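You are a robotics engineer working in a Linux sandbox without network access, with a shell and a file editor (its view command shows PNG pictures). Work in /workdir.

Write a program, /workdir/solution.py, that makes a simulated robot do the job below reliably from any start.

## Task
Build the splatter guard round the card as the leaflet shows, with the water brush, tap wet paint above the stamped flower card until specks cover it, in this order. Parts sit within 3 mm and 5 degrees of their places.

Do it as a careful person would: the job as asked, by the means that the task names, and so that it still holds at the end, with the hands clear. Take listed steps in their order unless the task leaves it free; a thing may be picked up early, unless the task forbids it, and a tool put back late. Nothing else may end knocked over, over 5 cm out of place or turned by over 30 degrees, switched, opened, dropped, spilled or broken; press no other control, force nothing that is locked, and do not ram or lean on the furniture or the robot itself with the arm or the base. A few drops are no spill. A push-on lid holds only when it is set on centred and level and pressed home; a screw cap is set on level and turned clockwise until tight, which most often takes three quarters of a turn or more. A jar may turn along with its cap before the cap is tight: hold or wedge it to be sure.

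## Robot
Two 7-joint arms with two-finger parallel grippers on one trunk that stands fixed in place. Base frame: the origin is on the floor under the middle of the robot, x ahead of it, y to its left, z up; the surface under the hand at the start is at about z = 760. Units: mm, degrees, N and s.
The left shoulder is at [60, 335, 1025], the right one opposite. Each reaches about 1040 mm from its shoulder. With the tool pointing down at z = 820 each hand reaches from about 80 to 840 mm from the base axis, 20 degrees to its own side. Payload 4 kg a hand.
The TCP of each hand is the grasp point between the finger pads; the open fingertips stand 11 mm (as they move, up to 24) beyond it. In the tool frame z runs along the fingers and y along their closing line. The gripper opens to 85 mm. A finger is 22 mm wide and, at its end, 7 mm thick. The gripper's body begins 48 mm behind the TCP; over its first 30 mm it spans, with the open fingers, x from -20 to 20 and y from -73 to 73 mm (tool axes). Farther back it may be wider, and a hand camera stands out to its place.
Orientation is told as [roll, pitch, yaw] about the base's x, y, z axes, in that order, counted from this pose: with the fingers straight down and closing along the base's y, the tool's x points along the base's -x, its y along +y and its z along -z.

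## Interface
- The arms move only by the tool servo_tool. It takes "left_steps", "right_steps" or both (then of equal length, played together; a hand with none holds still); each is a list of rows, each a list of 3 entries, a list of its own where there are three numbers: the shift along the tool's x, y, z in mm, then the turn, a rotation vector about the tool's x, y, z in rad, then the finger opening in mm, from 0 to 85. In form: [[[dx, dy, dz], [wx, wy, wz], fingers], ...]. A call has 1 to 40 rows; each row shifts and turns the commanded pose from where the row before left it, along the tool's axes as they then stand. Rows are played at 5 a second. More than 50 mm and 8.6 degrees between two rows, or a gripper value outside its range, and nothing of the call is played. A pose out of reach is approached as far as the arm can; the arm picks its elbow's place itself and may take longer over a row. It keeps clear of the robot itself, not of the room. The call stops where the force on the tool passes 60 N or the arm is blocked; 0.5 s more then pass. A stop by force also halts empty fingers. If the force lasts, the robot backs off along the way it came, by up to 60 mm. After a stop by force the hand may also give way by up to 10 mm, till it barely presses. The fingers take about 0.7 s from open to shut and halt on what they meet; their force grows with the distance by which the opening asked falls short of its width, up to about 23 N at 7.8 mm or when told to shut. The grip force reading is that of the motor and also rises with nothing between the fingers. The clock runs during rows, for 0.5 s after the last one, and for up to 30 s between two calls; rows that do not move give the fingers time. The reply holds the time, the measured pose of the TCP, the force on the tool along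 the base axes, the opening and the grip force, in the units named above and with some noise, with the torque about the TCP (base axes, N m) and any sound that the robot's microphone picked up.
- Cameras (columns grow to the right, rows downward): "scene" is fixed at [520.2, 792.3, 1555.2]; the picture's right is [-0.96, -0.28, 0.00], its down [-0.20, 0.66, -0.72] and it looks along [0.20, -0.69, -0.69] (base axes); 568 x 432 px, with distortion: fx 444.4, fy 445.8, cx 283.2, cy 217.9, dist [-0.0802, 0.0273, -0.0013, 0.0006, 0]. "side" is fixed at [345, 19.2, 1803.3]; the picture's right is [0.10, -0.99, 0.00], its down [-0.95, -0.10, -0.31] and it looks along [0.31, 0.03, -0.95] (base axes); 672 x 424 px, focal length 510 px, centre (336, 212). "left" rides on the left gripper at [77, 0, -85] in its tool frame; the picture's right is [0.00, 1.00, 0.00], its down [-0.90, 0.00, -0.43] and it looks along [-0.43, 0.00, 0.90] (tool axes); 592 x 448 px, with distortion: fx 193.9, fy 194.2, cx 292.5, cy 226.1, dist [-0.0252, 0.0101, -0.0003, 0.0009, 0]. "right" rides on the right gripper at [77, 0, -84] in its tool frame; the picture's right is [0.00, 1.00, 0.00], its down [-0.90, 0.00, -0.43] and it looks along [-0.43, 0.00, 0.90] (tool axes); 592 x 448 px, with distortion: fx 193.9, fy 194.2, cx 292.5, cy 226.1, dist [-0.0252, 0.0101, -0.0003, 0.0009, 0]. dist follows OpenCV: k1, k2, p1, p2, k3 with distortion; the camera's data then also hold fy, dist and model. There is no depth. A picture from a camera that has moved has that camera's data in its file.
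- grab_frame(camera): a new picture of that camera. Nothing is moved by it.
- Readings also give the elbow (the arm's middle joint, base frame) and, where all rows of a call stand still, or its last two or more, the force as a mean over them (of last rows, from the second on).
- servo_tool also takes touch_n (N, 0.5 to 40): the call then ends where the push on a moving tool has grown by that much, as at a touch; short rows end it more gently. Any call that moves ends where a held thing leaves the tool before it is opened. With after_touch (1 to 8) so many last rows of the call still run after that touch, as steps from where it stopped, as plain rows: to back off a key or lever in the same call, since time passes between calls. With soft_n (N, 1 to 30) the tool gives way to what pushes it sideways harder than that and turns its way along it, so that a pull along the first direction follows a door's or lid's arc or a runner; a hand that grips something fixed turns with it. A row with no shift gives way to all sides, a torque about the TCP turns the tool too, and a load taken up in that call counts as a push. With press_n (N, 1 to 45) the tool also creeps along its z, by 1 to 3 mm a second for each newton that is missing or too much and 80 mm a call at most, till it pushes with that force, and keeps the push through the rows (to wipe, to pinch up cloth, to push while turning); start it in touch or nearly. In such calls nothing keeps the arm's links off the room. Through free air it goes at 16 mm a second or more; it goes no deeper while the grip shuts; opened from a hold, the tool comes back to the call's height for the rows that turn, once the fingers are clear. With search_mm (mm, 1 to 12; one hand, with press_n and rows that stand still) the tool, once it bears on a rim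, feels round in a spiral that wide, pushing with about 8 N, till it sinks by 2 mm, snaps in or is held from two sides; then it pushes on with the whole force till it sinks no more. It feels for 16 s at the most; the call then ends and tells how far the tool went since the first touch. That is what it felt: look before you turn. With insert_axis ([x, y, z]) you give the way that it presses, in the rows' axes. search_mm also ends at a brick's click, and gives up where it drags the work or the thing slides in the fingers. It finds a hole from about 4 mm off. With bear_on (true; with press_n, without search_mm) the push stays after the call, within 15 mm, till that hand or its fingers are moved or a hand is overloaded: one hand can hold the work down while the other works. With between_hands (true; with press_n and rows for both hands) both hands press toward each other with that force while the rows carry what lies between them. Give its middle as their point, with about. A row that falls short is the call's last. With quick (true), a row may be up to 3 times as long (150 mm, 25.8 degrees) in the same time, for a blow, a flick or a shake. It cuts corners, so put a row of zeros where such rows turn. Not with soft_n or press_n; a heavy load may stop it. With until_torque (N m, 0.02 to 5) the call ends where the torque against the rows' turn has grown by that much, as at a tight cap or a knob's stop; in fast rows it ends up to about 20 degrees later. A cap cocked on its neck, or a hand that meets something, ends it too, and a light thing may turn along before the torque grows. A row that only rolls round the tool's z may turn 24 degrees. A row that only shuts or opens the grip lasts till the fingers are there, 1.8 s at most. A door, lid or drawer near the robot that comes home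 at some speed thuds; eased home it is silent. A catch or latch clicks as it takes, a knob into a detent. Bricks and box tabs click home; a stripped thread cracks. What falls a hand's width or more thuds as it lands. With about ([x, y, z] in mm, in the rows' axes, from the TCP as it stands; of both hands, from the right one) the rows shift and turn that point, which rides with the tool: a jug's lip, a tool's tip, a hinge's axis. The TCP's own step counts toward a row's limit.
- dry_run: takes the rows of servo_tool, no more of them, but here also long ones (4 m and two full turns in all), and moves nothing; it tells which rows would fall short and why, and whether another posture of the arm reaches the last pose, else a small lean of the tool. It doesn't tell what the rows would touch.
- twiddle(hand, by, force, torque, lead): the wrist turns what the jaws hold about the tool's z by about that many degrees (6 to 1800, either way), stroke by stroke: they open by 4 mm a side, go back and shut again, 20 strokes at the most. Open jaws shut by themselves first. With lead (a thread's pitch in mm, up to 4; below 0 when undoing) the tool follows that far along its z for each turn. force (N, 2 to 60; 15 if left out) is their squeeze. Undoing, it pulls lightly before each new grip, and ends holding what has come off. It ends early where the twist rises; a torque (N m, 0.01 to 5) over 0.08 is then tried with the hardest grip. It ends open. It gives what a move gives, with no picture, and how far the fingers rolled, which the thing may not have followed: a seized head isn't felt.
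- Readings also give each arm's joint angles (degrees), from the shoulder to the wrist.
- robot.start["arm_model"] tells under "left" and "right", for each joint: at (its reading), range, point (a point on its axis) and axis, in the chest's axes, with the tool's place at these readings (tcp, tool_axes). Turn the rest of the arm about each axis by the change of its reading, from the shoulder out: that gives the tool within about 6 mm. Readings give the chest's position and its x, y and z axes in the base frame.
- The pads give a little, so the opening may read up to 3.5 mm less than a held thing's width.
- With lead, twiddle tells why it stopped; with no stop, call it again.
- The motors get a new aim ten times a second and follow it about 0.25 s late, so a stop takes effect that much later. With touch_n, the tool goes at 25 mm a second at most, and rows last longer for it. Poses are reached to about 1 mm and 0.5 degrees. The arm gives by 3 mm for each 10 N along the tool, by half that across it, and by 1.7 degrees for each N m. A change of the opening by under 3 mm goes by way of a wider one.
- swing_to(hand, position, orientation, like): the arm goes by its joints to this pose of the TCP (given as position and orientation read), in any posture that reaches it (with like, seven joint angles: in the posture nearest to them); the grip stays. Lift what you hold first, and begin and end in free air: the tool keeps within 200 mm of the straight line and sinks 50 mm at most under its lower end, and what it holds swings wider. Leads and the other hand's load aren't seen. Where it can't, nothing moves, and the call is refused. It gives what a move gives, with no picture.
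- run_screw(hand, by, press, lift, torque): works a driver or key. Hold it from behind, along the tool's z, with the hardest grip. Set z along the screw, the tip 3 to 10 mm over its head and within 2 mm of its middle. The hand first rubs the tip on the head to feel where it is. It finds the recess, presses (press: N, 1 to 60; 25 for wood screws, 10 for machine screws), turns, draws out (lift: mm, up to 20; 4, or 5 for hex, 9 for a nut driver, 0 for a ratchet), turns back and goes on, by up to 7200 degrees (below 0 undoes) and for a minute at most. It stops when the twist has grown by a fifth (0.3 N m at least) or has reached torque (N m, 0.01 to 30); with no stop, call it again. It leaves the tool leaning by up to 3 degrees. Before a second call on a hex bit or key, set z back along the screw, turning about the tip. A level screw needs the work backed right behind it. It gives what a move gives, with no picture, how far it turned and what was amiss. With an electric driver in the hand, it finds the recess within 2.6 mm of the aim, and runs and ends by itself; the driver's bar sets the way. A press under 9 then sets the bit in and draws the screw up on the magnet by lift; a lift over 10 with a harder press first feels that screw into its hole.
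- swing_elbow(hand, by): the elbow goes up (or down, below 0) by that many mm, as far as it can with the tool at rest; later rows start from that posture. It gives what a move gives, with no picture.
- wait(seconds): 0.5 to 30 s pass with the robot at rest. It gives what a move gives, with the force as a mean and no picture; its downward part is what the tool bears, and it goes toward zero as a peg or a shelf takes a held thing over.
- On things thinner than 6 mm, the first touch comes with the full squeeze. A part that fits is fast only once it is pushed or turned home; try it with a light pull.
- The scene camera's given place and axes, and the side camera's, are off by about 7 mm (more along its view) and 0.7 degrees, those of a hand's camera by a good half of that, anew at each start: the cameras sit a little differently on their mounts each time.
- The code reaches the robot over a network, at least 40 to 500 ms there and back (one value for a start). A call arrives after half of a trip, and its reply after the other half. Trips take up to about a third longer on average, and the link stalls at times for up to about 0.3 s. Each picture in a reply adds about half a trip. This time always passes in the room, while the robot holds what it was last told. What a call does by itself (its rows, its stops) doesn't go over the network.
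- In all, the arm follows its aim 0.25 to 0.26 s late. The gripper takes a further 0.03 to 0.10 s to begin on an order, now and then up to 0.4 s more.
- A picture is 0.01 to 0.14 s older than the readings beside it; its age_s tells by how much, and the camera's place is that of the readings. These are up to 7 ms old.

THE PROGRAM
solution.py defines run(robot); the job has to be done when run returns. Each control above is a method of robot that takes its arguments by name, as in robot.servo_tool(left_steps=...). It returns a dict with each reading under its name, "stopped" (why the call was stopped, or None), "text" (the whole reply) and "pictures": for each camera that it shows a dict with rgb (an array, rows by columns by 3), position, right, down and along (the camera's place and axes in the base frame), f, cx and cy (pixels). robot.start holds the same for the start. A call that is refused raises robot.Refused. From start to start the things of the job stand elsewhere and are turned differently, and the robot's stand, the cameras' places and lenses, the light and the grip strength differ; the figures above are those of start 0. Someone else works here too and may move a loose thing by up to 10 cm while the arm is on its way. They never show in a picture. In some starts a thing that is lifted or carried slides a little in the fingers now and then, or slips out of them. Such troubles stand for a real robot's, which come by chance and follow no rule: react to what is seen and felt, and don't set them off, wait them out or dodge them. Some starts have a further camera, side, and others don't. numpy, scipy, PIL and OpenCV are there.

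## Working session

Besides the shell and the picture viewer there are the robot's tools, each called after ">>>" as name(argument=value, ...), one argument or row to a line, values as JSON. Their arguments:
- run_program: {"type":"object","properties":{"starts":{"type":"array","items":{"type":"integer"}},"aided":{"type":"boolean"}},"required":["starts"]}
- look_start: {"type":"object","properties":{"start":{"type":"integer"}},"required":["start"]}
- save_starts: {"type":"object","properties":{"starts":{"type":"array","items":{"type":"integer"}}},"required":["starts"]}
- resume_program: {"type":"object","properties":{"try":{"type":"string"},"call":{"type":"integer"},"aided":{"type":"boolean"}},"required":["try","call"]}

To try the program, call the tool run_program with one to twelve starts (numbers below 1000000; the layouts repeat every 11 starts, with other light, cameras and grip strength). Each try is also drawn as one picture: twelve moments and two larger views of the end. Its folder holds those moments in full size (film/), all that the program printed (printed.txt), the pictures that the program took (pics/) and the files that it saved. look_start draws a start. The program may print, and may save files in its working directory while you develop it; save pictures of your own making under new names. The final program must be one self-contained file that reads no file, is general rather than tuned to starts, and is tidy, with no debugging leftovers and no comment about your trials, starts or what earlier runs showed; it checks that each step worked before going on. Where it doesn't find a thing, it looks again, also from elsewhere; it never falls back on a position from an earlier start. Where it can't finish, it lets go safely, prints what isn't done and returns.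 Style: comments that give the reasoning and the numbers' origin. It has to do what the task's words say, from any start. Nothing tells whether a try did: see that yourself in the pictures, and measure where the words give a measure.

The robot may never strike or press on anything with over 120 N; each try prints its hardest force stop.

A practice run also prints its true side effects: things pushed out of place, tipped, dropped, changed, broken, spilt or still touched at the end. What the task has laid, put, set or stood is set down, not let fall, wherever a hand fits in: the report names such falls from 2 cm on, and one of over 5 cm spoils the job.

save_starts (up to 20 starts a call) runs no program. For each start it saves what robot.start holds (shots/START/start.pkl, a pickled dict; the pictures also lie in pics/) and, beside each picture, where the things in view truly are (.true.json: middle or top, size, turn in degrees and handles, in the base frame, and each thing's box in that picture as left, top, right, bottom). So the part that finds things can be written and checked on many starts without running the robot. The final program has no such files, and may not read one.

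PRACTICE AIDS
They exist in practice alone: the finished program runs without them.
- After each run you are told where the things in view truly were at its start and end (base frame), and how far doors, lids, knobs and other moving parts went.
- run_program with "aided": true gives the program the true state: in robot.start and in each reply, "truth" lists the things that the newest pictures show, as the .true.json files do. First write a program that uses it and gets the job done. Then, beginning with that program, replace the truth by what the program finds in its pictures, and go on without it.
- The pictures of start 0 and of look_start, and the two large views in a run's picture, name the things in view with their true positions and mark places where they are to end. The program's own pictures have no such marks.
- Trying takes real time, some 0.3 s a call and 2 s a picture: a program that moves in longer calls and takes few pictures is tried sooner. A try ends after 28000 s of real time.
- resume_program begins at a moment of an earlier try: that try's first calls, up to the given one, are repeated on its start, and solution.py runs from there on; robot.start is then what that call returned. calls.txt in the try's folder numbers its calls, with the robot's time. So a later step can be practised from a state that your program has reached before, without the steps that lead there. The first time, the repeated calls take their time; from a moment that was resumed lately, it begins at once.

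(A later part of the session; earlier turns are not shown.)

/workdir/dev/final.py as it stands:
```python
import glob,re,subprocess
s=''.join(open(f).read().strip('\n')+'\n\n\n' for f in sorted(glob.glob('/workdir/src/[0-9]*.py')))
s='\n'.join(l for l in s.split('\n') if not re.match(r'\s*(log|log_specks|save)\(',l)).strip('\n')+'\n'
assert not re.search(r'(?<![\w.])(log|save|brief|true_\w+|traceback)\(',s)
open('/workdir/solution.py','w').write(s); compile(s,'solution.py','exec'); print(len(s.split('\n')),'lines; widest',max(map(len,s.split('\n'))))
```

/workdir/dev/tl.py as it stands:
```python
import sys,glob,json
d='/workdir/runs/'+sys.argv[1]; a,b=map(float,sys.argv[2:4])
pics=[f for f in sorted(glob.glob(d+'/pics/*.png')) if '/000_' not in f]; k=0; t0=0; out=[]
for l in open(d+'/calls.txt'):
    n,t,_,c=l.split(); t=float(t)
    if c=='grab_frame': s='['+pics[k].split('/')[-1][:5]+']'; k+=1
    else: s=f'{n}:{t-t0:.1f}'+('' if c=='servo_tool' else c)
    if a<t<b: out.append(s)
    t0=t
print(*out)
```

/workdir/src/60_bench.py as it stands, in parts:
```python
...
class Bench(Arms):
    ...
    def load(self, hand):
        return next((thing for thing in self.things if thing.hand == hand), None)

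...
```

```bash
cd /workdir && for f in $(grep -l "tap pose" runs/*/printed.txt | tail -36); do echo "$(echo $f | cut -d/ -f2) $(grep -E "^#.*L15 .*R15" $f | grep -o "R15 .*" | grep -o "q\[[^]]*\] e[0-9]*" | awk 'NR%4==1' | head -2| tr '\n' ' ')"; done; python3 - <<'E'
import pickle,glob
s=pickle.load(open(sorted(glob.glob('/workdir/shots/*/start.pkl'))[0],'rb'))
print(s['arm_model']['right']['range'])
E
ls -la runs/084_start250 | head -20
```

```text
078_start222 q[22, 61, -36, 87, -16, -41, -60] e1231 
[[-175.0, 175.0], [-126.0, 126.0], [-175.0, 175.0], [2.0, 145.0], [-175.0, 175.0], [-117.0, 117.0], [-175.0, 175.0]]
total 1560
drwxr-xr-x   4 agent agent    4096 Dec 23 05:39 .
drwxr-xr-x 260 agent agent   12288 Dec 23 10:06 ..
-rw-r--r--   1 agent agent   14021 Jan  1  1970 calls.txt
drwxr-xr-x   2 agent agent    4096 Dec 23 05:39 film
-rw-r--r--   1 agent agent 1423739 Jan  1  1970 film.png
drwxr-xr-x   2 agent agent   12288 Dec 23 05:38 pics
-rw-r--r--   1 agent agent     332 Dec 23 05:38 printed.txt
-rw-r--r--   1 agent agent  118342 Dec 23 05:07 solution.py
```

```bash
cd /workdir && python3 dev/final.py; python3 dev/lint.py; diff solution.py old/final_101.py; echo; python3 dev/tl.py 102_start318 520 790; echo; python3 dev/tl.py 102_start307 400 700; echo; grep -l "brush left the left" runs/08[0-9]*/printed.txt runs/09[01]*/printed.txt runs/10*/printed.txt
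```

```text
2342 lines; widest 120
unused globals []
unused attrs []
unknown self attrs {'HEADINGS'}
2165,2166d2164
<         if max(apart(self.dab(0, 60), self.aim["left"])) > 8:       # from elsewhere, the guard may be in the way
<             self.travel("left", self.dab(0, 60))

260:1.5 261:1.2 262:1.6 263:3.7 264:6.3 265:1.6 266:1.2 267:1.4 268:1.6 269:1.2 [307_r] 271:1.2 272:2.0 273:1.2 274:1.2 275:1.2 276:0.8 277:1.4 278:1.5 279:1.7 280:1.2 281:1.7 282:2.2 283:2.6 [322_l] 285:5.6 286:2.8 287:2.6 288:1.4 289:1.2 [329_r] 291:3.7 292:2.2 293:1.2 294:1.2 295:1.4 296:1.6 297:1.2 [337_r] 299:1.2 300:1.0 301:1.7 302:1.8 303:1.2 304:1.8 305:2.4 306:2.6 307:3.6 [348_r] [349_l] 310:5.6 311:5.3 312:2.6 313:1.4 314:1.2 [355_r] 316:3.6 317:2.2 318:1.3 319:1.1 320:1.4 321:1.8 322:1.2 [363_r] 324:1.5 325:0.9 326:1.8 327:1.6 328:1.2 329:1.6 330:2.0 331:2.5 332:3.9 [374_r] [375_l] 335:5.7 336:5.9 337:3.1 338:1.6 339:1.2 [381_r] 341:2.5 342:0.8 343:4.4 344:5.8 [387_l] 346:3.7 [389_l] 348:3.7 [391_l] 350:3.6 [393_l] 352:7.2 [395_l] 354:3.6 [397_l] 356:3.7 [400_l] 358:3.6 [402_l] 360:7.0 [404_l] 362:3.7 [406_l] 364:3.6 [408_l] 366:3.7 [410_l] 368:10.1 369:3.8 370:1.6 [415_l] [416_r] 373:8.1 374:6.0 [419_l] 376:1.3 377:2.6 378:1.3 379:1.5 380:1.8 381:1.8 382:6.1 383:4.8 [428_r] [429_l] 386:1.6 387:2.8 388:1.2 389:1.2 390:1.1

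182:1.8 183:1.8 184:4.0 185:3.6 [217_l] [218_r] 188:3.0 189:2.4 190:1.7 191:1.5 192:1.4 193:1.4 194:1.4 195:1.4 196:1.4 197:1.4 198:2.8 [231_l] [232_r] 201:6.0 202:4.8 [236_l] 204:1.5 205:3.0 206:1.5 207:2.0 208:5.0 209:4.0 [243_l] [244_r] 212:2.7 213:2.9 214:1.6 [249_l] [250_r] 217:2.1 218:1.4 219:2.9 [254_l] [255_r] 222:5.1 [257_l] [258_r] 225:3.9 226:5.4 [262_r] 228:1.6 229:2.8 230:1.3 231:1.9 232:2.1 233:4.3 234:4.4 [270_l] [271_r] 237:1.8 238:2.9 239:1.2 240:2.2 241:1.5 242:1.8 243:3.1 244:1.2 245:3.2 246:5.4swing_to 247:5.8 [284_l] 249:4.0 [286_l] 251:4.0 [289_l] 253:4.1 [291_l] 255:9.0 256:5.9 [294_l] [295_r] 259:4.0 260:4.3swing_to 261:4.2 [300_r] 263:1.6 264:3.1 265:1.2 266:1.8 267:2.0 268:2.3 269:4.3 [308_l] [309_r] 272:1.9 273:2.8 274:1.3 275:2.3 276:1.5 277:1.8 278:3.0 279:1.3 280:3.2 281:5.9 [321_l] 283:3.9 [323_l] 285:4.0 [325_l] 287:4.1 [327_l] 289:9.3 290:5.8 [331_l] [332_r] 293:3.9 294:4.7 [335_r] 296:1.6 297:2.8 298:1.4 299:1.5 300:1.2 301:1.6 302:2.0 303:2.0 304:4.3 [345_l] [347_r] 307:1.9 308:2.8 309:1.2 310:2.3 311:1.5 312:1.8 313:3.9

runs/080_start229/printed.txt
runs/084_start254/printed.txt
runs/084_start257/printed.txt
runs/089_start260/printed.txt
runs/089_start268/printed.txt
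runs/101_start304/printed.txt
runs/102_start307/printed.txt
runs/102_start318/printed.txt
```

```bash
cd /workdir && cat > /tmp/z.py <<'E'
import cv2,numpy as np,json,glob
d='runs/102_start318/pics/'
rows=[]
for L,box in (([322,349,375,463,492],(222,170,362,350)),([329,355,381,469,498],(222,170,362,380))):
    ims=[]
    for n in L:
        f=glob.glob(d+f'{n}_*.png')[0]; a,b,c,e=box
        im=cv2.resize(cv2.imread(f)[b:e,a:c],None,fx=2.5,fy=2.5,interpolation=cv2.INTER_CUBIC); cv2.putText(im,f.split('/')[-1],(5,20),0,.7,(0,255,255),2); ims.append(im)
        print(n,json.load(open(f[:-3]+'json'))['position'])
    rows.append(np.hstack(ims))
cv2.imwrite('view/a.png',np.vstack(rows))
E
python3 /tmp/z.py; cat > /tmp/p.py <<'E'
# for each tap: number of pinch tries before it, and whether the brush fell in it
import glob,json,collections,numpy as np
tally=collections.Counter(); 
for d in sorted(glob.glob('/workdir/runs/0[89]*_start*')+glob.glob('/workdir/runs/10[12]_start*')):
    try: C=[l.split() for l in open(d+'/calls.txt')]
    except Exception: continue
    if len(C)<300: continue
    pics=[f for f in sorted(glob.glob(d+'/pics/*.json')) if '/000_' not in f and 'true' not in f]
    if len(pics)!=sum(c[3]=='grab_frame' for c in C): continue
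    k=0;t0=0;E=[]
    for n,t,_,c in C:
        t=float(t)
        if c=='grab_frame':
            J=json.load(open(pics[k])); E.append(('P',pics[k].endswith('right.json') and abs(J['right'][2]+.943)<.02 and abs(J['along'][1]-.885)<.03,J['position'])); k+=1
        else: E.append(('M',t-t0,n))
        t0=t
    taps=0
    for i,e in enumerate(E[:-8]):
        if e[0]=='P' and e[1] and E[i+1][0]=='M' and E[i+2][0]=='M':
            a,b=E[i+1][1],E[i+2][1]
            if a>3.3 and b>1.9: taps+=1
            elif a>1.75 and b<1.15 and E[i+3][0]=='M' and E[i+3][1]>2: print(d.split('/')[-1],'drop in tap?',E[i+1][2],round(a,1),round(b,1),e[2])
    tally['runs']+=1; tally['taps']+=taps
print(tally)
E
python3 /tmp/p.py
```

```text
322 [616.1, 524.0, 1048.3]
349 [616.6, 523.2, 1048.6]
375 [616.4, 523.6, 1049.3]
463 [527.8, 407.0, 1036.3]
492 [615.9, 522.2, 1048.8]
329 [615.6, 150.2, 948.4]
355 [585.7, 150.2, 943.3]
381 [685.3, 149.5, 922.6]
469 [685.9, 149.9, 923.6]
498 [555.1, 141.7, 908.8]
084_start254 drop in tap? 312 2.5 1.1 [613.4, 198.2, 950.0]
089_start268 drop in tap? 257 1.9 0.8 [665.9, 149.4, 949.4]
089_start268 drop in tap? 483 2.2 1.1 [614.3, 133.8, 918.5]
101_start304 drop in tap? 313 2.8 1.0 [663.5, 98.9, 949.2]
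102_start318 drop in tap? 341 2.5 0.8 [685.3, 149.5, 922.6]
102_start318 drop in tap? 452 2.5 1.1 [555.1, 141.7, 908.8]
Counter({'taps': 460, 'runs': 94})
```

View /workdir/view/a.png

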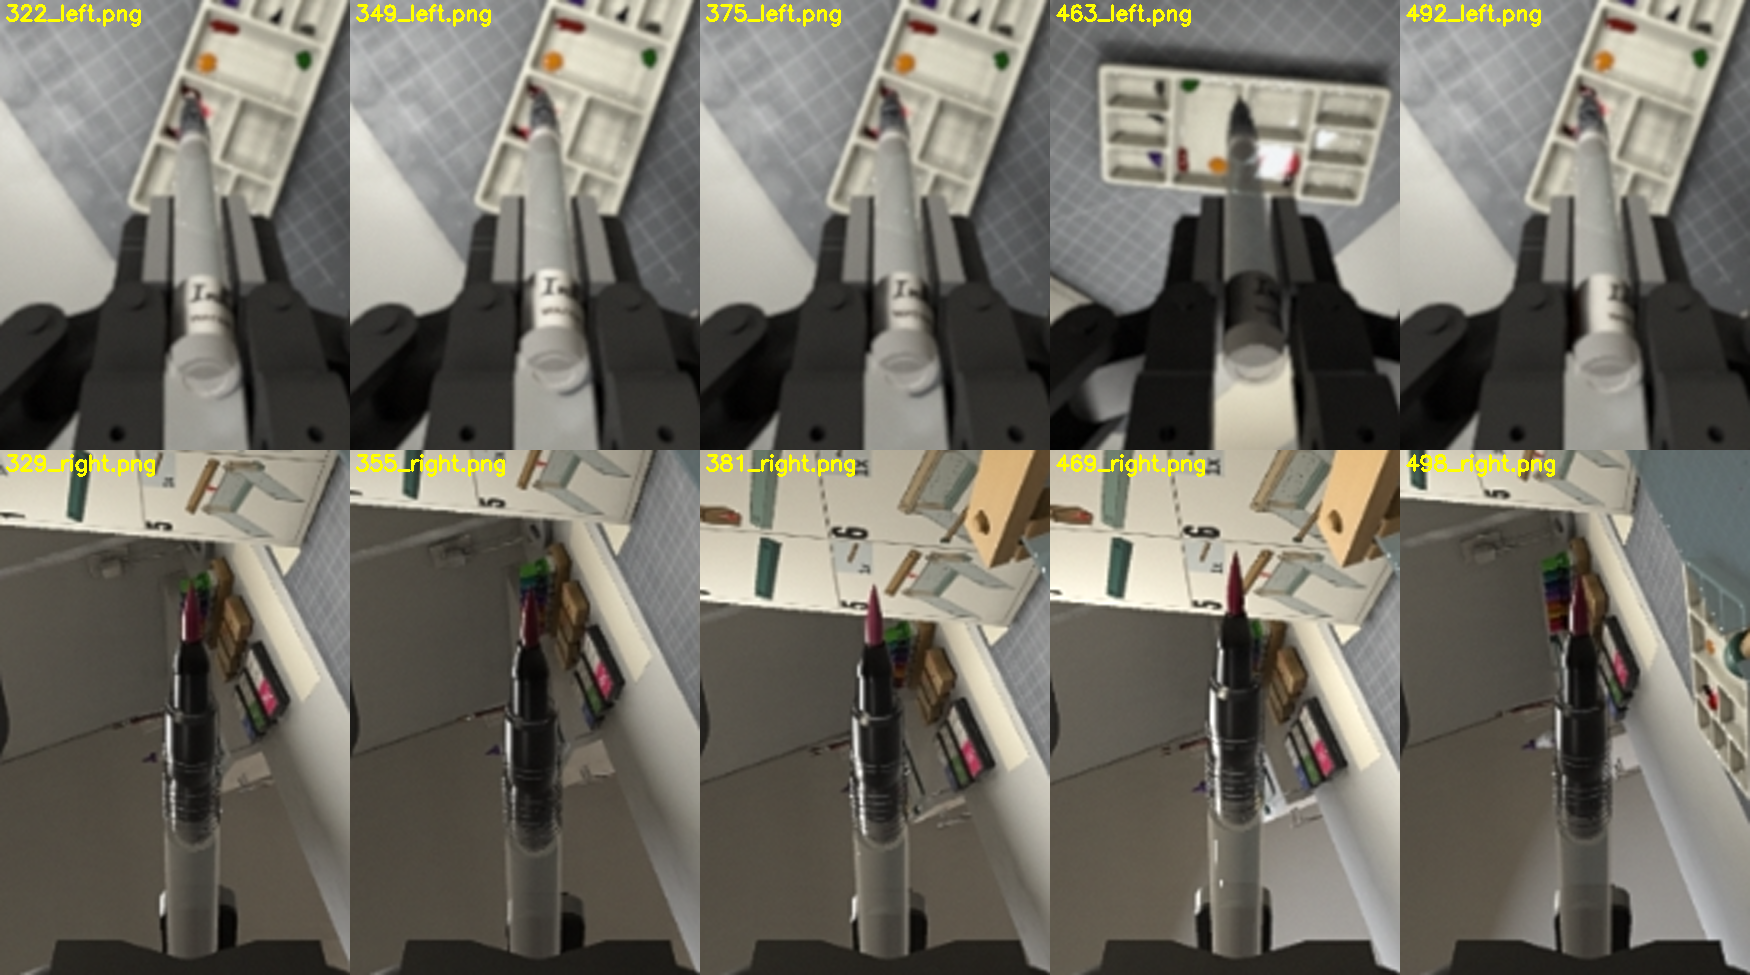

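```bash
cd /workdir && cp solution.py old/final_104.py && rm -rf old/src_104 && cp -r src old/src_104 && python3 -m py_compile solution.py && sed -n 2160,2174p solution.py
```

```text
        tip = apply(self.palette.T, (x - 11, 27, 0))
        return level(*tip[:2], MAT + height, -35) @ turn(Y, 65) @ shift(-TIP) @ inv(self.brush.T)

    def load_brush(self):
        """Rub the wet tuft in the paint, whose top is about 6 above the mat."""
        if max(apart(self.dab(0, 60), self.aim["left"])) > 8:       # from elsewhere, the guard may be in the way
            self.travel("left", self.dab(0, 60))
        self.confirm(self.palette, [self.look("left")])
        rub = [self.dab(x, 5 - self.dip_depth) for x in (-2.5, 2.5) * 6]
        self.move("left", self.dab(0, 27), HOLD, *rub, self.dab(0, 50), step=10)
        self.loads += 1

    def hands_at(self, B, at=KNOCK, stroke=0.0):
        """Both hands' poses for the brush at B, with the fork that much lower than the brush's head."""
        poses = {"left": B @ inv(self.brush.T), "right": B @ fork(at)}
```

>>> run_program(
  starts=[318,304,319,320,321,322,323,324,325,326,327,328],
)

```text
start 318: the program ran to its end; ended at 316 s after 110 calls; force stops 0; side effects: none; picture: runs/104_start318/film.png
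truly, at the start (base frame, mm): grooved post middle [500.0, -216.0, 799.0], turned -10.0 degrees; long guard panel middle [591.0, -35.0, 805.0], turned 0.0 degrees; grooved post middle [657.0, -153.0, 812.0], turned -90.0 degrees; long guard panel middle [591.0, -73.0, 805.0], turned 0.0 degrees; short guard panel middle [587.0, -111.0, 798.0], turned 0.0 degrees; wooden guard brace middle [583.0, -355.0, 765.0], turned -42.0 degrees; wooden tapping rod middle [587.0, -235.0, 786.0], turned -89.0 degrees; water brush middle [610.0, 66.0, 770.0], turned 90.0 degrees; stamped flower card middle [643.0, 228.0, 763.0], its own corners [[535.0, 272.0, 763.0], [536.0, 183.0, 763.0], [752.0, 185.0, 763.0], [751.0, 273.0, 763.0]], 100% lying open; small project board middle [587.0, -135.0, 773.0], turned -90.0 degrees; water brush head middle [540.0, 66.0, 770.0], turned 90.0 degrees; sponge middle [745.0, -375.0, 776.0]; paper towel middle [775.0, -230.0, 760.0], its own corners [[721.0, -169.0, 760.0], [710.0, -279.0, 760.0], [829.0, -291.0, 760.0], [840.0, -182.0, 760.0]], 100% lying open; rinse jar middle [800.0, -100.0, 801.0], turned -90.0 degrees; cutting mat middle [701.0, 300.0, 761.0], turned -90.0 degrees
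truly, at the end (base frame, mm): grooved post middle [500.0, -216.0, 799.0], turned -10.0 degrees; long guard panel middle [591.0, -35.0, 805.0], turned 0.0 degrees; grooved post middle [801.0, 297.0, 814.0], turned 1.0 degrees; long guard panel middle [591.0, -73.0, 805.0], turned 0.0 degrees; short guard panel middle [587.0, -111.0, 798.0], turned 0.0 degrees; wooden guard brace middle [583.0, -355.0, 765.0], turned -42.0 degrees; wooden tapping rod middle [587.0, -235.0, 786.0], turned -89.0 degrees; water brush middle [610.0, 66.0, 770.0], turned 90.0 degrees; stamped flower card middle [643.0, 228.0, 763.0], its own corners [[535.0, 272.0, 763.0], [536.0, 183.0, 763.0], [752.0, 185.0, 763.0], [751.0, 273.0, 763.0]], 100% lying open; sponge middle [745.0, -375.0, 776.0]; porcelain palette middle [620.0, 485.0, 771.0], turned -55.0 degrees; paper towel middle [775.0, -230.0, 760.0], its own corners [[721.0, -169.0, 760.0], [710.0, -279.0, 760.0], [829.0, -291.0, 760.0], [840.0, -182.0, 760.0]], 100% lying open; small project board middle [587.0, -135.0, 773.0], turned -90.0 degrees; water jug middle [890.0, -360.0, 832.0], turned -30.0 degrees; blank card middle [815.0, 685.0, 760.0], its own corners [[706.0, 725.0, 760.0], [709.0, 637.0, 760.0], [925.0, 644.0, 760.0], [922.0, 733.0, 760.0]], 100% lying open; paper offcut middle [856.0, 555.0, 763.0], its own corners [[810.0, 592.0, 763.0], [802.0, 532.0, 763.0], [901.0, 519.0, 763.0], [909.0, 578.0, 763.0]], 100% lying open
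truly, parts that move: water brush tuft turns from 0 (shut) to 65 (open) degrees: 0 at the start, 0 to 0 on the way, 0 at the end; white lamp head turns from 0 (shut) to 35 (open) degrees: -0 at the start, -0 to -0 on the way, -0 at the end
Done: finding the things.
Mishap: the post left the left hand.
Giving up: the post is not to be found. Not done: building the guard, spattering the card, the last check of the guard.

start 304: the program ran to its end; ended at 1018 s after 526 calls; force stops 0; side effects: none; picture: runs/104_start304/film.png
truly, at the start (base frame, mm): grooved post middle [561.0, -348.0, 801.0], turned -150.0 degrees; long guard panel middle [641.0, -85.0, 805.0], turned 0.0 degrees; grooved post middle [708.0, -336.0, 801.0], turned -3.0 degrees; long guard panel middle [641.0, -123.0, 805.0], turned 0.0 degrees; short guard panel middle [637.0, -161.0, 798.0], turned 0.0 degrees; wooden guard brace middle [637.0, -250.0, 774.0], turned 0.0 degrees; wooden tapping rod middle [637.0, -286.0, 786.0], turned -90.0 degrees; water brush middle [660.0, 16.0, 770.0], turned 90.0 degrees; stamped flower card middle [693.0, 178.0, 763.0], its own corners [[585.0, 222.0, 763.0], [586.0, 133.0, 763.0], [802.0, 135.0, 763.0], [801.0, 223.0, 763.0]], 100% lying open; water brush head middle [590.0, 16.0, 770.0], turned 90.0 degrees; small project board middle [637.0, -185.0, 773.0], turned -90.0 degrees; sponge middle [795.0, -425.0, 776.0]
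truly, at the end (base frame, mm): grooved post middle [826.0, 99.0, 808.0], turned -89.0 degrees; long guard panel middle [716.0, 259.0, 799.0], turned 0.0 degrees; grooved post middle [826.0, 259.0, 808.0], turned 180.0 degrees; long guard panel middle [715.0, 99.0, 799.0], turned 0.0 degrees; short guard panel middle [826.0, 178.0, 806.0], turned 90.0 degrees; wooden guard brace middle [826.0, 178.0, 842.0], turned 90.0 degrees; wooden tapping rod middle [646.0, 178.0, 823.0], turned 180.0 degrees; water brush middle [660.0, 17.0, 770.0], turned 90.0 degrees; stamped flower card middle [693.0, 178.0, 763.0], its own corners [[585.0, 222.0, 763.0], [586.0, 133.0, 763.0], [802.0, 135.0, 763.0], [801.0, 223.0, 763.0]], 100% lying open; water brush head middle [590.0, 16.0, 770.0], turned 90.0 degrees; cutting mat middle [751.0, 250.0, 761.0], turned -90.0 degrees; rinse jar middle [850.0, -150.0, 801.0], turned -90.0 degrees; brush cover middle [906.0, -6.0, 771.0], turned 20.0 degrees; small project board middle [637.0, -186.0, 773.0], turned -90.0 degrees; green guard rail middle [826.0, 179.0, 770.0], turned -90.0 degrees; porcelain palette middle [670.0, 435.0, 771.0], turned -55.0 degrees
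truly, parts that move: water brush tuft turns from 0 (shut) to 65 (open) degrees: 0 at the start, 0 to 0.3 on the way, 0.2 at the end; spare water brush tuft turns from 0 (shut) to 65 (open) degrees: 0 at the start, 0 to 0 on the way, 0 at the end; heat tool switch slides from 0 (shut) to 8 (open) mm: 0 at the start, 0 to 0 on the way, 0 at the end
Done: finding the things.
Mishap: the post does not go in.
Done: building the guard.
Done: spattering the card.
Done: the last check of the guard.

start 319: the program ran to its end; ended at 1452 s after 680 calls; force stops 0; side effects: none; picture: runs/104_start319/film.png
truly, at the start (base frame, mm): grooved post middle [617.0, -103.0, 812.0], turned -90.0 degrees; long guard panel middle [691.0, 15.0, 805.0], turned 0.0 degrees; grooved post middle [618.0, -248.0, 801.0], turned -38.0 degrees; long guard panel middle [691.0, -23.0, 805.0], turned 0.0 degrees; short guard panel middle [687.0, -61.0, 798.0], turned 0.0 degrees; wooden guard brace middle [687.0, -150.0, 774.0], turned 0.0 degrees; wooden tapping rod middle [687.0, -186.0, 786.0], turned -90.0 degrees; water brush middle [710.0, 116.0, 770.0], turned 90.0 degrees; stamped flower card middle [743.0, 278.0, 763.0], its own corners [[635.0, 322.0, 763.0], [636.0, 233.0, 763.0], [852.0, 235.0, 763.0], [851.0, 323.0, 763.0]], 100% lying open; water brush head middle [640.0, 116.0, 770.0], turned 90.0 degrees; small project board middle [687.0, -85.0, 773.0], turned -90.0 degrees
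truly, at the end (base frame, mm): grooved post middle [876.0, 360.0, 808.0], turned 1.0 degrees; long guard panel middle [764.0, 358.0, 799.0], turned 1.0 degrees; grooved post middle [878.0, 200.0, 808.0], turned 1.0 degrees; long guard panel middle [766.0, 198.0, 799.0], turned 1.0 degrees; short guard panel middle [877.0, 280.0, 806.0], turned 91.0 degrees; wooden guard brace middle [877.0, 279.0, 842.0], turned 91.0 degrees; wooden tapping rod middle [696.0, 277.0, 823.0], turned -179.0 degrees; water brush middle [709.0, 115.0, 770.0], turned 90.0 degrees; stamped flower card middle [743.0, 278.0, 763.0], its own corners [[635.0, 322.0, 763.0], [636.0, 233.0, 763.0], [852.0, 235.0, 763.0], [851.0, 324.0, 763.0]], 100% lying open; water brush head middle [639.0, 116.0, 770.0], turned 90.0 degrees; cutting mat middle [801.0, 350.0, 761.0], turned -90.0 degrees; rinse jar middle [900.0, -50.0, 801.0], turned -90.0 degrees; brush cover middle [956.0, 94.0, 771.0], turned 20.0 degrees; small project board middle [686.0, -84.0, 773.0], turned -90.0 degrees; green guard rail middle [877.0, 279.0, 770.0], turned -90.0 degrees; porcelain palette middle [720.0, 535.0, 771.0], turned -55.0 degrees
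truly, parts that move: water brush tuft turns from 0 (shut) to 65 (open) degrees: 0 at the start, -0.1 to 0.3 on the way, 0 at the end; heat tool switch slides from 0 (shut) to 8 (open) mm: 0 at the start, 0 to 0 on the way, 0 at the end; black lamp head turns from 0 (shut) to 35 (open) degrees: -0 at the start, -0 to -0 on the way, -0 at the end
Done: finding the things.
Done: building the guard.
Done: spattering the card.
Done: the last check of the guard.

start 320: the program ran to its end; ended at 832 s after 434 calls; force stops 0; side effects: none; picture: runs/104_start320/film.png
truly, at the start (base frame, mm): grooved post middle [741.0, -101.0, 774.0], turned -85.0 degrees; long guard panel middle [596.0, 8.0, 805.0], turned 0.0 degrees; grooved post middle [607.0, -244.0, 801.0], turned 145.0 degrees; long guard panel middle [595.0, -30.0, 805.0], turned 0.0 degrees; short guard panel middle [591.0, -68.0, 798.0], turned 0.0 degrees; wooden guard brace middle [591.0, -157.0, 774.0], turned 0.0 degrees; wooden tapping rod middle [591.0, -193.0, 786.0], turned -90.0 degrees; water brush middle [610.0, 116.0, 770.0], turned 90.0 degrees; stamped flower card middle [643.0, 279.0, 763.0], its own corners [[535.0, 322.0, 763.0], [536.0, 233.0, 763.0], [752.0, 235.0, 763.0], [751.0, 324.0, 763.0]], 100% lying open; water brush head middle [540.0, 116.0, 770.0], turned 90.0 degrees; cutting mat middle [701.0, 350.0, 761.0], turned -90.0 degrees; green guard rail middle [776.0, 279.0, 770.0], turned -90.0 degrees; small project board middle [591.0, -92.0, 773.0], turned -90.0 degrees; porcelain palette middle [620.0, 535.0, 771.0], turned -55.0 degrees; splatter guard leaflet middle [884.0, 360.0, 902.0], turned -90.0 degrees; brush cover middle [856.0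, 94.0, 771.0], turned 20.0 degrees
truly, at the end (base frame, mm): grooved post middle [777.0, 359.0, 808.0], turned -91.0 degrees; long guard panel middle [666.0, 360.0, 799.0], turned -1.0 degrees; grooved post middle [776.0, 199.0, 808.0], turned 179.0 degrees; long guard panel middle [666.0, 200.0, 799.0], turned 0.0 degrees; short guard panel middle [776.0, 279.0, 806.0], turned 90.0 degrees; wooden guard brace middle [777.0, 278.0, 842.0], turned 90.0 degrees; wooden tapping rod middle [597.0, 280.0, 823.0], turned 180.0 degrees; water brush middle [611.0, 113.0, 770.0], turned 90.0 degrees; stamped flower card middle [643.0, 279.0, 763.0], its own corners [[535.0, 322.0, 763.0], [536.0, 233.0, 763.0], [752.0, 235.0, 763.0], [751.0, 324.0, 763.0]], 100% lying open; water brush head middle [542.0, 113.0, 770.0], turned 90.0 degrees; cutting mat middle [701.0, 350.0, 761.0], turned -90.0 degrees; rinse jar middle [800.0, -50.0, 801.0], turned -90.0 degrees; brush cover middle [856.0, 94.0, 771.0], turned 20.0 degrees; small project board middle [591.0, -92.0, 773.0], turned -90.0 degrees; green guard rail middle [776.0, 279.0, 770.0], turned -90.0 degrees; porcelain palette middle [620.0, 535.0, 771.0], turned -55.0 degrees
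truly, parts that move: water brush tuft turns from 0 (shut) to 65 (open) degrees: 0 at the start, 0 to 0.4 on the way, 0.4 at the end; spare water brush tuft turns from 0 (shut) to 65 (open) degrees: 0 at the start, 0 to 0 on the way, 0 at the end
Done: finding the things.
Done: building the guard.
Done: spattering the card.
Done: the last check of the guard.

start 321: the program ran to its end; ended at 1135 s after 599 calls; force stops 0; side effects: none; picture: runs/104_start321/film.png
truly, at the start (base frame, mm): grooved post middle [470.0, -250.0, 778.0], turned 117.0 degrees; long guard panel middle [625.0, -93.0, 805.0], turned -1.0 degrees; grooved post middle [603.0, -244.0, 783.0], turned -79.0 degrees; long guard panel middle [625.0, -131.0, 805.0], turned -1.0 degrees; short guard panel middle [620.0, -169.0, 798.0], turned -1.0 degrees; wooden guard brace middle [618.0, -405.0, 765.0], turned 169.0 degrees; wooden tapping rod middle [619.0, -293.0, 786.0], turned -91.0 degrees; water brush middle [660.0, 16.0, 770.0], turned 90.0 degrees; stamped flower card middle [693.0, 178.0, 763.0], its own corners [[585.0, 222.0, 763.0], [586.0, 133.0, 763.0], [802.0, 135.0, 763.0], [801.0, 223.0, 763.0]], 100% lying open; small project board middle [620.0, -193.0, 773.0], turned -91.0 degrees; water brush head middle [590.0, 16.0, 770.0], turned 90.0 degrees; sponge middle [795.0, -425.0, 776.0]
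truly, at the end (base frame, mm): grooved post middle [827.0, 99.0, 808.0], turned -180.0 degrees; long guard panel middle [715.0, 259.0, 799.0], turned 0.0 degrees; grooved post middle [826.0, 259.0, 808.0], turned 180.0 degrees; long guard panel middle [715.0, 98.0, 799.0], turned 0.0 degrees; short guard panel middle [826.0, 179.0, 806.0], turned 91.0 degrees; wooden guard brace middle [826.0, 179.0, 842.0], turned -90.0 degrees; wooden tapping rod middle [646.0, 177.0, 823.0], turned -180.0 degrees; water brush middle [660.0, 16.0, 770.0], turned 90.0 degrees; stamped flower card middle [693.0, 178.0, 763.0], its own corners [[585.0, 222.0, 763.0], [586.0, 133.0, 763.0], [802.0, 135.0, 763.0], [801.0, 224.0, 763.0]], 100% lying open; water brush head middle [591.0, 16.0, 770.0], turned 90.0 degrees; cutting mat middle [751.0, 250.0, 761.0], turned -90.0 degrees; rinse jar middle [850.0, -150.0, 801.0], turned -90.0 degrees; brush cover middle [906.0, -6.0, 771.0], turned 20.0 degrees; green guard rail middle [827.0, 179.0, 770.0], turned -90.0 degrees; small project board middle [620.0, -193.0, 773.0], turned -91.0 degrees; porcelain palette middle [670.0, 435.0, 771.0], turned -55.0 degrees
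truly, parts that move: water brush tuft turns from 0 (shut) to 65 (open) degrees: 0 at the start, -0.1 to 0.3 on the way, 0.2 at the end; heat tool switch slides from 0 (shut) to 8 (open) mm: 0 at the start, 0 to 0 on the way, 0 at the end
Done: finding the things.
Mishap: the brace sticks.
Mishap: the brace sticks.
Mishap: the brace sticks.
Done: building the guard.
Done: spattering the card.
Done: the last check of the guard.

start 322: the program ran to its end; ended at 946 s after 433 calls; force stops 0; side effects: none; picture: runs/104_start322/film.png
truly, at the start (base frame, mm): grooved post middle [653.0, -344.0, 801.0], turned 88.0 degrees; long guard panel middle [591.0, -85.0, 805.0], turned 0.0 degrees; grooved post middle [608.0, -352.0, 801.0], turned -80.0 degrees; long guard panel middle [591.0, -123.0, 805.0], turned 0.0 degrees; short guard panel middle [587.0, -161.0, 798.0], turned 0.0 degrees; wooden guard brace middle [587.0, -250.0, 774.0], turned 0.0 degrees; wooden tapping rod middle [587.0, -286.0, 786.0], turned -90.0 degrees; water brush middle [610.0, 16.0, 770.0], turned 90.0 degrees; stamped flower card middle [643.0, 178.0, 763.0], its own corners [[535.0, 222.0, 763.0], [536.0, 133.0, 763.0], [752.0, 135.0, 763.0], [751.0, 223.0, 763.0]], 100% lying open; water brush head middle [540.0, 16.0, 770.0], turned 90.0 degrees; small project board middle [587.0, -185.0, 773.0], turned -90.0 degrees; sponge middle [745.0, -425.0, 776.0]; cutting mat middle [701.0, 250.0, 761.0], turned -90.0 degrees; paper towel middle [775.0, -280.0, 760.0], its own corners [[721.0, -219.0, 760.0], [710.0, -329.0, 760.0], [829.0, -341.0, 760.0], [840.0, -232.0, 760.0]], 100% lying open
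truly, at the end (base frame, mm): grooved post middle [776.0, 259.0, 808.0], turned -89.0 degrees; long guard panel middle [666.0, 258.0, 800.0], turned 0.0 degrees; grooved post middle [776.0, 99.0, 808.0], turned 0.0 degrees; long guard panel middle [666.0, 99.0, 799.0], turned 0.0 degrees; short guard panel middle [776.0, 179.0, 806.0], turned 90.0 degrees; wooden guard brace middle [777.0, 179.0, 842.0], turned 90.0 degrees; wooden tapping rod middle [597.0, 178.0, 823.0], turned 180.0 degrees; water brush middle [608.0, 16.0, 770.0], turned 90.0 degrees; stamped flower card middle [643.0, 178.0, 763.0], its own corners [[535.0, 222.0, 763.0], [536.0, 133.0, 763.0], [752.0, 135.0, 763.0], [751.0, 224.0, 763.0]], 100% lying open; water brush head middle [538.0, 16.0, 770.0], turned 90.0 degrees; cutting mat middle [701.0, 250.0, 761.0], turned -90.0 degrees; rinse jar middle [800.0, -150.0, 801.0], turned -90.0 degrees; brush cover middle [856.0, -6.0, 771.0], turned 20.0 degrees; small project board middle [587.0, -185.0, 773.0], turned -90.0 degrees; green guard rail middle [776.0, 179.0, 770.0], turned -90.0 degrees; porcelain palette middle [620.0, 435.0, 771.0], turned -55.0 degrees
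truly, parts that move: water brush tuft turns from 0 (shut) to 65 (open) degrees: 0 at the start, -0.1 to 0.3 on the way, 0.2 at the end; spare water brush tuft turns from 0 (shut) to 65 (open) degrees: 0 at the start, 0 to 0 on the way, 0 at the end; black lamp head turns from 0 (shut) to 35 (open) degrees: -0 at the start, -0 to -0 on the way, -0 at the end
Done: finding the things.
Done: building the guard.
Done: spattering the card.
Done: the last check of the guard.

start 323: the program ran to its end; ended at 972 s after 481 calls; force stops 0; side effects: none; picture: runs/104_start323/film.png
truly, at the start (base frame, mm): grooved post middle [552.0, -289.0, 801.0], turned -176.0 degrees; long guard panel middle [627.0, -41.0, 805.0], turned 0.0 degrees; grooved post middle [628.0, -324.0, 801.0], turned 136.0 degrees; long guard panel middle [627.0, -79.0, 805.0], turned 0.0 degrees; short guard panel middle [623.0, -117.0, 798.0], turned 0.0 degrees; wooden guard brace middle [622.0, -206.0, 774.0], turned 0.0 degrees; wooden tapping rod middle [622.0, -241.0, 786.0], turned -90.0 degrees; water brush middle [660.0, 66.0, 770.0], turned 90.0 degrees; stamped flower card middle [693.0, 228.0, 763.0], its own corners [[585.0, 272.0, 763.0], [586.0, 183.0, 763.0], [802.0, 185.0, 763.0], [801.0, 273.0, 763.0]], 100% lying open; small project board middle [623.0, -141.0, 773.0], turned -90.0 degrees; water brush head middle [590.0, 66.0, 770.0], turned 90.0 degrees; sponge middle [795.0, -375.0, 776.0]; paper towel middle [825.0, -230.0, 760.0], its own corners [[771.0, -169.0, 760.0], [760.0, -279.0, 760.0], [879.0, -291.0, 760.0], [890.0, -182.0, 760.0]], 100% lying open
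truly, at the end (base frame, mm): grooved post middle [827.0, 308.0, 808.0], turned -90.0 degrees; long guard panel middle [717.0, 309.0, 799.0], turned 0.0 degrees; grooved post middle [825.0, 149.0, 808.0], turned 179.0 degrees; long guard panel middle [715.0, 150.0, 799.0], turned 0.0 degrees; short guard panel middle [826.0, 228.0, 806.0], turned 90.0 degrees; wooden guard brace middle [826.0, 228.0, 842.0], turned 89.0 degrees; wooden tapping rod middle [646.0, 230.0, 823.0], turned 179.0 degrees; water brush middle [660.0, 66.0, 770.0], turned 90.0 degrees; stamped flower card middle [693.0, 229.0, 763.0], its own corners [[585.0, 272.0, 763.0], [585.0, 184.0, 763.0], [801.0, 185.0, 763.0], [801.0, 273.0, 763.0]], 100% lying open; water brush head middle [590.0, 65.0, 770.0], turned 90.0 degrees; cutting mat middle [751.0, 300.0, 761.0], turned -90.0 degrees; rinse jar middle [850.0, -100.0, 801.0], turned -90.0 degrees; brush cover middle [906.0, 44.0, 771.0], turned 20.0 degrees; green guard rail middle [826.0, 229.0, 770.0], turned -90.0 degrees; small project board middle [623.0, -141.0, 773.0], turned -90.0 degrees; porcelain palette middle [670.0, 485.0, 771.0], turned -55.0 degrees
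truly, parts that move: water brush tuft turns from 0 (shut) to 65 (open) degrees: 0 at the start, 0 to 0.3 on the way, 0 at the end; heat tool switch slides from 0 (shut) to 8 (open) mm: 0 at the start, 0 to 0 on the way, 0 at the end; spare water brush tuft turns from 0 (shut) to 65 (open) degrees: 0 at the start, 0 to 0 on the way, 0 at the end
Done: finding the things.
Done: building the guard.
Done: spattering the card.
Done: the last check of the guard.

start 324: the program ran to its end; ended at 1211 s after 543 calls; force stops 0; side effects: none; picture: runs/104_start324/film.png
truly, at the start (base frame, mm): grooved post middle [562.0, -167.0, 810.0], turned 177.0 degrees; long guard panel middle [591.0, -35.0, 805.0], turned 0.0 degrees; grooved post middle [663.0, -213.0, 796.0], turned -179.0 degrees; long guard panel middle [591.0, -73.0, 805.0], turned 0.0 degrees; short guard panel middle [587.0, -111.0, 798.0], turned 0.0 degrees; wooden guard brace middle [551.0, -308.0, 765.0], turned 176.0 degrees; wooden tapping rod middle [587.0, -235.0, 786.0], turned -90.0 degrees; water brush middle [610.0, 66.0, 770.0], turned 90.0 degrees; stamped flower card middle [643.0, 228.0, 763.0], its own corners [[535.0, 272.0, 763.0], [536.0, 183.0, 763.0], [752.0, 185.0, 763.0], [751.0, 273.0, 763.0]], 100% lying open; water brush head middle [540.0, 66.0, 770.0], turned 90.0 degrees; small project board middle [587.0, -135.0, 773.0], turned -90.0 degrees
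truly, at the end (base frame, mm): grooved post middle [776.0, 309.0, 808.0], turned -90.0 degrees; long guard panel middle [665.0, 309.0, 799.0], turned 0.0 degrees; grooved post middle [776.0, 149.0, 808.0], turned 0.0 degrees; long guard panel middle [666.0, 150.0, 799.0], turned 0.0 degrees; short guard panel middle [776.0, 229.0, 806.0], turned 90.0 degrees; wooden guard brace middle [777.0, 229.0, 842.0], turned -90.0 degrees; wooden tapping rod middle [596.0, 229.0, 823.0], turned -180.0 degrees; water brush middle [608.0, 64.0, 770.0], turned 90.0 degrees; stamped flower card middle [643.0, 228.0, 763.0], its own corners [[535.0, 272.0, 763.0], [536.0, 183.0, 763.0], [752.0, 185.0, 763.0], [751.0, 274.0, 763.0]], 100% lying open; water brush head middle [538.0, 65.0, 770.0], turned 89.0 degrees; water brush tuft middle [507.0, 65.0, 770.0], turned to 0.2 degrees (shut 0.0, open 65.0); cutting mat middle [701.0, 300.0, 761.0], turned -90.0 degrees; rinse jar middle [800.0, -100.0, 801.0], turned -90.0 degrees; brush cover middle [856.0, 44.0, 771.0], turned 20.0 degrees; small project board middle [587.0, -135.0, 773.0], turned -90.0 degrees; green guard rail middle [776.0, 229.0, 770.0], turned -90.0 degrees
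truly, parts that move: water brush tuft turns from 0 (shut) to 65 (open) degrees: 0 at the start, -0.1 to 0.2 on the way, 0.2 at the end; white lamp head turns from 0 (shut) to 35 (open) degrees: -0 at the start, -0 to -0 on the way, -0 at the end
Done: finding the things.
Mishap: the rod does not sit right.
Done: building the guard.
Done: spattering the card.
Done: the last check of the guard.

start 325: the program ran to its end; ended at 866 s after 447 calls; force stops 0; side effects: none; picture: runs/104_start325/film.png
truly, at the start (base frame, mm): grooved post middle [547.0, -291.0, 801.0], turned -94.0 degrees; long guard panel middle [588.0, -38.0, 805.0], turned -1.0 degrees; grooved post middle [567.0, -150.0, 810.0], turned -134.0 degrees; long guard panel middle [587.0, -76.0, 805.0], turned -1.0 degrees; short guard panel middle [582.0, -114.0, 798.0], turned -1.0 degrees; wooden guard brace middle [580.0, -203.0, 774.0], turned -1.0 degrees; wooden tapping rod middle [580.0, -239.0, 786.0], turned -91.0 degrees; water brush middle [610.0, 66.0, 770.0], turned 90.0 degrees; stamped flower card middle [643.0, 228.0, 763.0], its own corners [[535.0, 272.0, 763.0], [536.0, 183.0, 763.0], [752.0, 185.0, 763.0], [751.0, 273.0, 763.0]], 100% lying open; water brush head middle [540.0, 66.0, 770.0], turned 90.0 degrees; small project board middle [582.0, -138.0, 773.0], turned -91.0 degrees; cutting mat middle [701.0, 300.0, 761.0], turned -90.0 degrees; green guard rail middle [776.0, 229.0, 770.0], turned -90.0 degrees
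truly, at the end (base frame, mm): grooved post middle [776.0, 149.0, 808.0], turned 1.0 degrees; long guard panel middle [665.0, 309.0, 799.0], turned 0.0 degrees; grooved post middle [776.0, 309.0, 808.0], turned -91.0 degrees; long guard panel middle [665.0, 149.0, 799.0], turned 0.0 degrees; short guard panel middle [776.0, 229.0, 806.0], turned 90.0 degrees; wooden guard brace middle [776.0, 229.0, 842.0], turned 90.0 degrees; wooden tapping rod middle [595.0, 229.0, 823.0], turned 180.0 degrees; water brush middle [609.0, 62.0, 770.0], turned 89.0 degrees; stamped flower card middle [643.0, 228.0, 763.0], its own corners [[535.0, 272.0, 763.0], [536.0, 183.0, 763.0], [752.0, 185.0, 763.0], [751.0, 274.0, 763.0]], 100% lying open; water brush head middle [539.0, 63.0, 770.0], turned 89.0 degrees; cutting mat middle [701.0, 300.0, 761.0], turned -90.0 degrees; rinse jar middle [800.0, -100.0, 801.0], turned -90.0 degrees; brush cover middle [856.0, 44.0, 771.0], turned 20.0 degrees; small project board middle [582.0, -138.0, 773.0], turned -91.0 degrees; green guard rail middle [776.0, 229.0, 770.0], turned -90.0 degrees; porcelain palette middle [620.0, 485.0, 771.0], turned -55.0 degrees
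truly, parts that move: water brush tuft turns from 0 (shut) to 65 (open) degrees: 0 at the start, 0 to 0.3 on the way, 0.2 at the end
Done: finding the things.
Done: building the guard.
Done: spattering the card.
Done: the last check of the guard.

start 326: the program ran to its end; ended at 924 s after 476 calls; force stops 0; side effects: none; picture: runs/104_start326/film.png
truly, at the start (base frame, mm): grooved post middle [561.0, -348.0, 801.0], turned -150.0 degrees; long guard panel middle [641.0, -85.0, 805.0], turned 0.0 degrees; grooved post middle [708.0, -336.0, 801.0], turned -3.0 degrees; long guard panel middle [641.0, -123.0, 805.0], turned 0.0 degrees; short guard panel middle [637.0, -161.0, 798.0], turned 0.0 degrees; wooden guard brace middle [637.0, -250.0, 774.0], turned 0.0 degrees; wooden tapping rod middle [637.0, -286.0, 786.0], turned -90.0 degrees; water brush middle [660.0, 16.0, 770.0], turned 90.0 degrees; stamped flower card middle [693.0, 179.0, 763.0], its own corners [[585.0, 222.0, 763.0], [586.0, 133.0, 763.0], [802.0, 135.0, 763.0], [801.0, 224.0, 763.0]], 100% lying open; water brush head middle [590.0, 16.0, 770.0], turned 90.0 degrees; small project board middle [637.0, -185.0, 773.0], turned -90.0 degrees; sponge middle [795.0, -425.0, 776.0]; paper towel middle [825.0, -280.0, 760.0], its own corners [[771.0, -219.0, 760.0], [760.0, -328.0, 760.0], [879.0, -341.0, 760.0], [890.0, -232.0, 760.0]], 100% lying open
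truly, at the end (base frame, mm): grooved post middle [824.0, 99.0, 808.0], turned -90.0 degrees; long guard panel middle [714.0, 261.0, 799.0], turned -1.0 degrees; grooved post middle [826.0, 259.0, 808.0], turned 178.0 degrees; long guard panel middle [712.0, 100.0, 799.0], turned -1.0 degrees; short guard panel middle [825.0, 179.0, 806.0], turned 89.0 degrees; wooden guard brace middle [824.0, 179.0, 842.0], turned 90.0 degrees; wooden tapping rod middle [643.0, 180.0, 823.0], turned 179.0 degrees; water brush middle [660.0, 16.0, 770.0], turned -90.0 degrees; stamped flower card middle [693.0, 179.0, 763.0], its own corners [[585.0, 222.0, 763.0], [586.0, 133.0, 763.0], [802.0, 135.0, 763.0], [801.0, 224.0, 763.0]], 100% lying open; water brush head middle [590.0, 17.0, 770.0], turned -90.0 degrees; cutting mat middle [751.0, 250.0, 761.0], turned -90.0 degrees; rinse jar middle [850.0, -150.0, 801.0], turned -90.0 degrees; brush cover middle [906.0, -6.0, 771.0], turned 20.0 degrees; small project board middle [637.0, -185.0, 773.0], turned -90.0 degrees; green guard rail middle [825.0, 179.0, 770.0], turned -90.0 degrees; porcelain palette middle [670.0, 435.0, 771.0], turned -55.0 degrees
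truly, parts that move: water brush tuft turns from 0 (shut) to 65 (open) degrees: 0 at the start, 0 to 0.2 on the way, 0.2 at the end
Done: finding the things.
Done: building the guard.
Done: spattering the card.
Done: the last check of the guard.

start 327: the program ran to its end; ended at 777 s after 330 calls; force stops 0; side effects: none; picture: runs/104_start327/film.png
truly, at the start (base frame, mm): grooved post middle [520.0, -170.0, 795.0], turned 9.0 degrees; long guard panel middle [590.0, 1.0, 805.0], turned -2.0 degrees; grooved post middle [669.0, -153.0, 810.0], turned 10.0 degrees; long guard panel middle [589.0, -37.0, 805.0], turned -2.0 degrees; short guard panel middle [583.0, -75.0, 798.0], turned -2.0 degrees; wooden guard brace middle [536.0, -299.0, 765.0], turned -6.0 degrees; wooden tapping rod middle [579.0, -199.0, 786.0], turned -92.0 degrees; water brush middle [610.0, 116.0, 770.0], turned 90.0 degrees; stamped flower card middle [643.0, 278.0, 763.0], its own corners [[535.0, 322.0, 763.0], [536.0, 233.0, 763.0], [752.0, 235.0, 763.0], [751.0, 323.0, 763.0]], 100% lying open; water brush head middle [540.0, 116.0, 770.0], turned 90.0 degrees; small project board middle [582.0, -99.0, 773.0], turned -92.0 degrees; cutting mat middle [701.0, 350.0, 761.0], turned -90.0 degrees; sponge middle [745.0, -325.0, 776.0]; paper towel middle [775.0, -180.0, 760.0], its own corners [[721.0, -119.0, 760.0], [710.0, -229.0, 760.0], [829.0, -241.0, 760.0], [840.0, -132.0, 760.0]], 100% lying open; green guard rail middle [776.0, 279.0, 770.0], turned -90.0 degrees; rinse jar middle [800.0, -50.0, 801.0], turned -90.0 degrees
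truly, at the end (base frame, mm): grooved post middle [776.0, 199.0, 808.0], turned -87.0 degrees; long guard panel middle [650.0, 390.0, 773.0], turned -4.0 degrees; grooved post middle [763.0, 413.0, 780.0], turned 2.0 degrees; long guard panel middle [665.0, 198.0, 799.0], turned 0.0 degrees; short guard panel middle [768.0, 278.0, 806.0], turned 96.0 degrees; wooden guard brace middle [419.0, 31.0, 765.0], turned -77.0 degrees; wooden tapping rod middle [579.0, -198.0, 786.0], turned -92.0 degrees; water brush middle [610.0, 116.0, 770.0], turned 90.0 degrees; stamped flower card middle [642.0, 278.0, 763.0], its own corners [[533.0, 320.0, 763.0], [535.0, 231.0, 763.0], [751.0, 236.0, 763.0], [749.0, 324.0, 763.0]], 100% lying open; cutting mat middle [701.0, 350.0, 761.0], turned -90.0 degrees; porcelain palette middle [620.0, 535.0, 771.0], turned -55.0 degrees; green guard rail middle [776.0, 279.0, 770.0], turned -90.0 degrees; splatter guard leaflet middle [884.0, 360.0, 902.0], turned -90.0 degrees; paper offcut middle [856.0, 605.0, 763.0], its own corners [[810.0, 642.0, 763.0], [802.0, 582.0, 763.0], [901.0, 569.0, 763.0], [909.0, 628.0, 763.0]], 100% lying open; water brush head middle [540.0, 116.0, 770.0], turned 90.0 degrees; pencil middle [976.0, 520.0, 764.0], turned -87.0 degrees
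truly, parts that move: water brush tuft turns from 0 (shut) to 65 (open) degrees: 0 at the start, 0 to 0 on the way, 0 at the end; heat tool switch slides from 0 (shut) to 8 (open) mm: 0 at the start, 0 to 0 on the way, 0 at the end
Done: finding the things.
Mishap: the short panel left the right hand.
Mishap: the brace left the right hand.
Mishap: the brace sticks.
Mishap: the brace sticks.
Mishap: the brace rolled over between the fingers.
Mishap: no hand can get at the post.
Mishap: no hand can get at the post.
Mishap: no hand can get at the post.
Mishap: no hand can get at the post.
Mishap: no hand can get at the post.
Mishap: no hand can get at the post.
Mishap: no hand can get at the post.
Mishap: no hand can get at the post.
Giving up: no hand can get at the post. Not done: building the guard, spattering the card, the last check of the guard.

start 328: the program ran to its end; ended at 1253 s after 605 calls; force stops 0; side effects: none; picture: runs/104_start328/film.png
truly, at the start (base frame, mm): grooved post middle [622.0, -355.0, 801.0], turned -130.0 degrees; long guard panel middle [586.0, -103.0, 805.0], turned 0.0 degrees; grooved post middle [558.0, -364.0, 801.0], turned -77.0 degrees; long guard panel middle [586.0, -141.0, 805.0], turned 0.0 degrees; short guard panel middle [582.0, -179.0, 798.0], turned 0.0 degrees; wooden guard brace middle [583.0, -268.0, 774.0], turned 0.0 degrees; wooden tapping rod middle [583.0, -303.0, 786.0], turned -90.0 degrees; water brush middle [610.0, 16.0, 770.0], turned 90.0 degrees; stamped flower card middle [643.0, 178.0, 763.0], its own corners [[535.0, 222.0, 763.0], [536.0, 133.0, 763.0], [752.0, 135.0, 763.0], [751.0, 223.0, 763.0]], 100% lying open; small project board middle [582.0, -203.0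, 773.0], turned -90.0 degrees; water brush head middle [540.0, 16.0, 770.0], turned 90.0 degrees; sponge middle [745.0, -425.0, 776.0]; paper towel middle [775.0, -280.0, 760.0], its own corners [[721.0, -219.0, 760.0], [710.0, -329.0, 760.0], [829.0, -341.0, 760.0], [840.0, -232.0, 760.0]], 100% lying open; rinse jar middle [800.0, -150.0, 801.0], turned -90.0 degrees; water jug middle [890.0, -410.0, 832.0], turned -30.0 degrees; cutting mat middle [701.0, 250.0, 761.0], turned -90.0 degrees
truly, at the end (base frame, mm): grooved post middle [776.0, 259.0, 808.0], turned 0.0 degrees; long guard panel middle [664.0, 258.0, 799.0], turned 0.0 degrees; grooved post middle [777.0, 99.0, 808.0], turned 0.0 degrees; long guard panel middle [665.0, 98.0, 799.0], turned 1.0 degrees; short guard panel middle [776.0, 179.0, 806.0], turned 91.0 degrees; wooden guard brace middle [776.0, 178.0, 842.0], turned 91.0 degrees; wooden tapping rod middle [596.0, 177.0, 823.0], turned -180.0 degrees; water brush middle [610.0, 15.0, 770.0], turned 90.0 degrees; stamped flower card middle [643.0, 178.0, 763.0], its own corners [[535.0, 222.0, 763.0], [536.0, 133.0, 763.0], [752.0, 135.0, 763.0], [751.0, 224.0, 763.0]], 100% lying open; water brush head middle [540.0, 15.0, 770.0], turned 90.0 degrees; water brush tuft middle [509.0, 15.0, 769.0], turned to 0.3 degrees (shut 0.0, open 65.0); cutting mat middle [701.0, 250.0, 761.0], turned -90.0 degrees; rinse jar middle [800.0, -150.0, 801.0], turned -90.0 degrees; brush cover middle [856.0, -6.0, 771.0], turned 20.0 degrees; green guard rail middle [776.0, 179.0, 770.0], turned -90.0 degrees; small project board middle [582.0, -204.0, 773.0], turned -90.0 degrees
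truly, parts that move: water brush tuft turns from 0 (shut) to 65 (open) degrees: 0 at the start, -0.1 to 0.3 on the way, 0.3 at the end; black lamp head turns from 0 (shut) to 35 (open) degrees: -0 at the start, -0 to -0 on the way, -0 at the end; white lamp head turns from 0 (shut) to 35 (open) degrees: -0 at the start, -0 to -0 on the way, -0 at the end
Done: finding the things.
Mishap: the brace sticks.
Mishap: the brace sticks.
Mishap: the rod does not sit right.
Done: building the guard.
Done: spattering the card.
Done: the last check of the guard.
```

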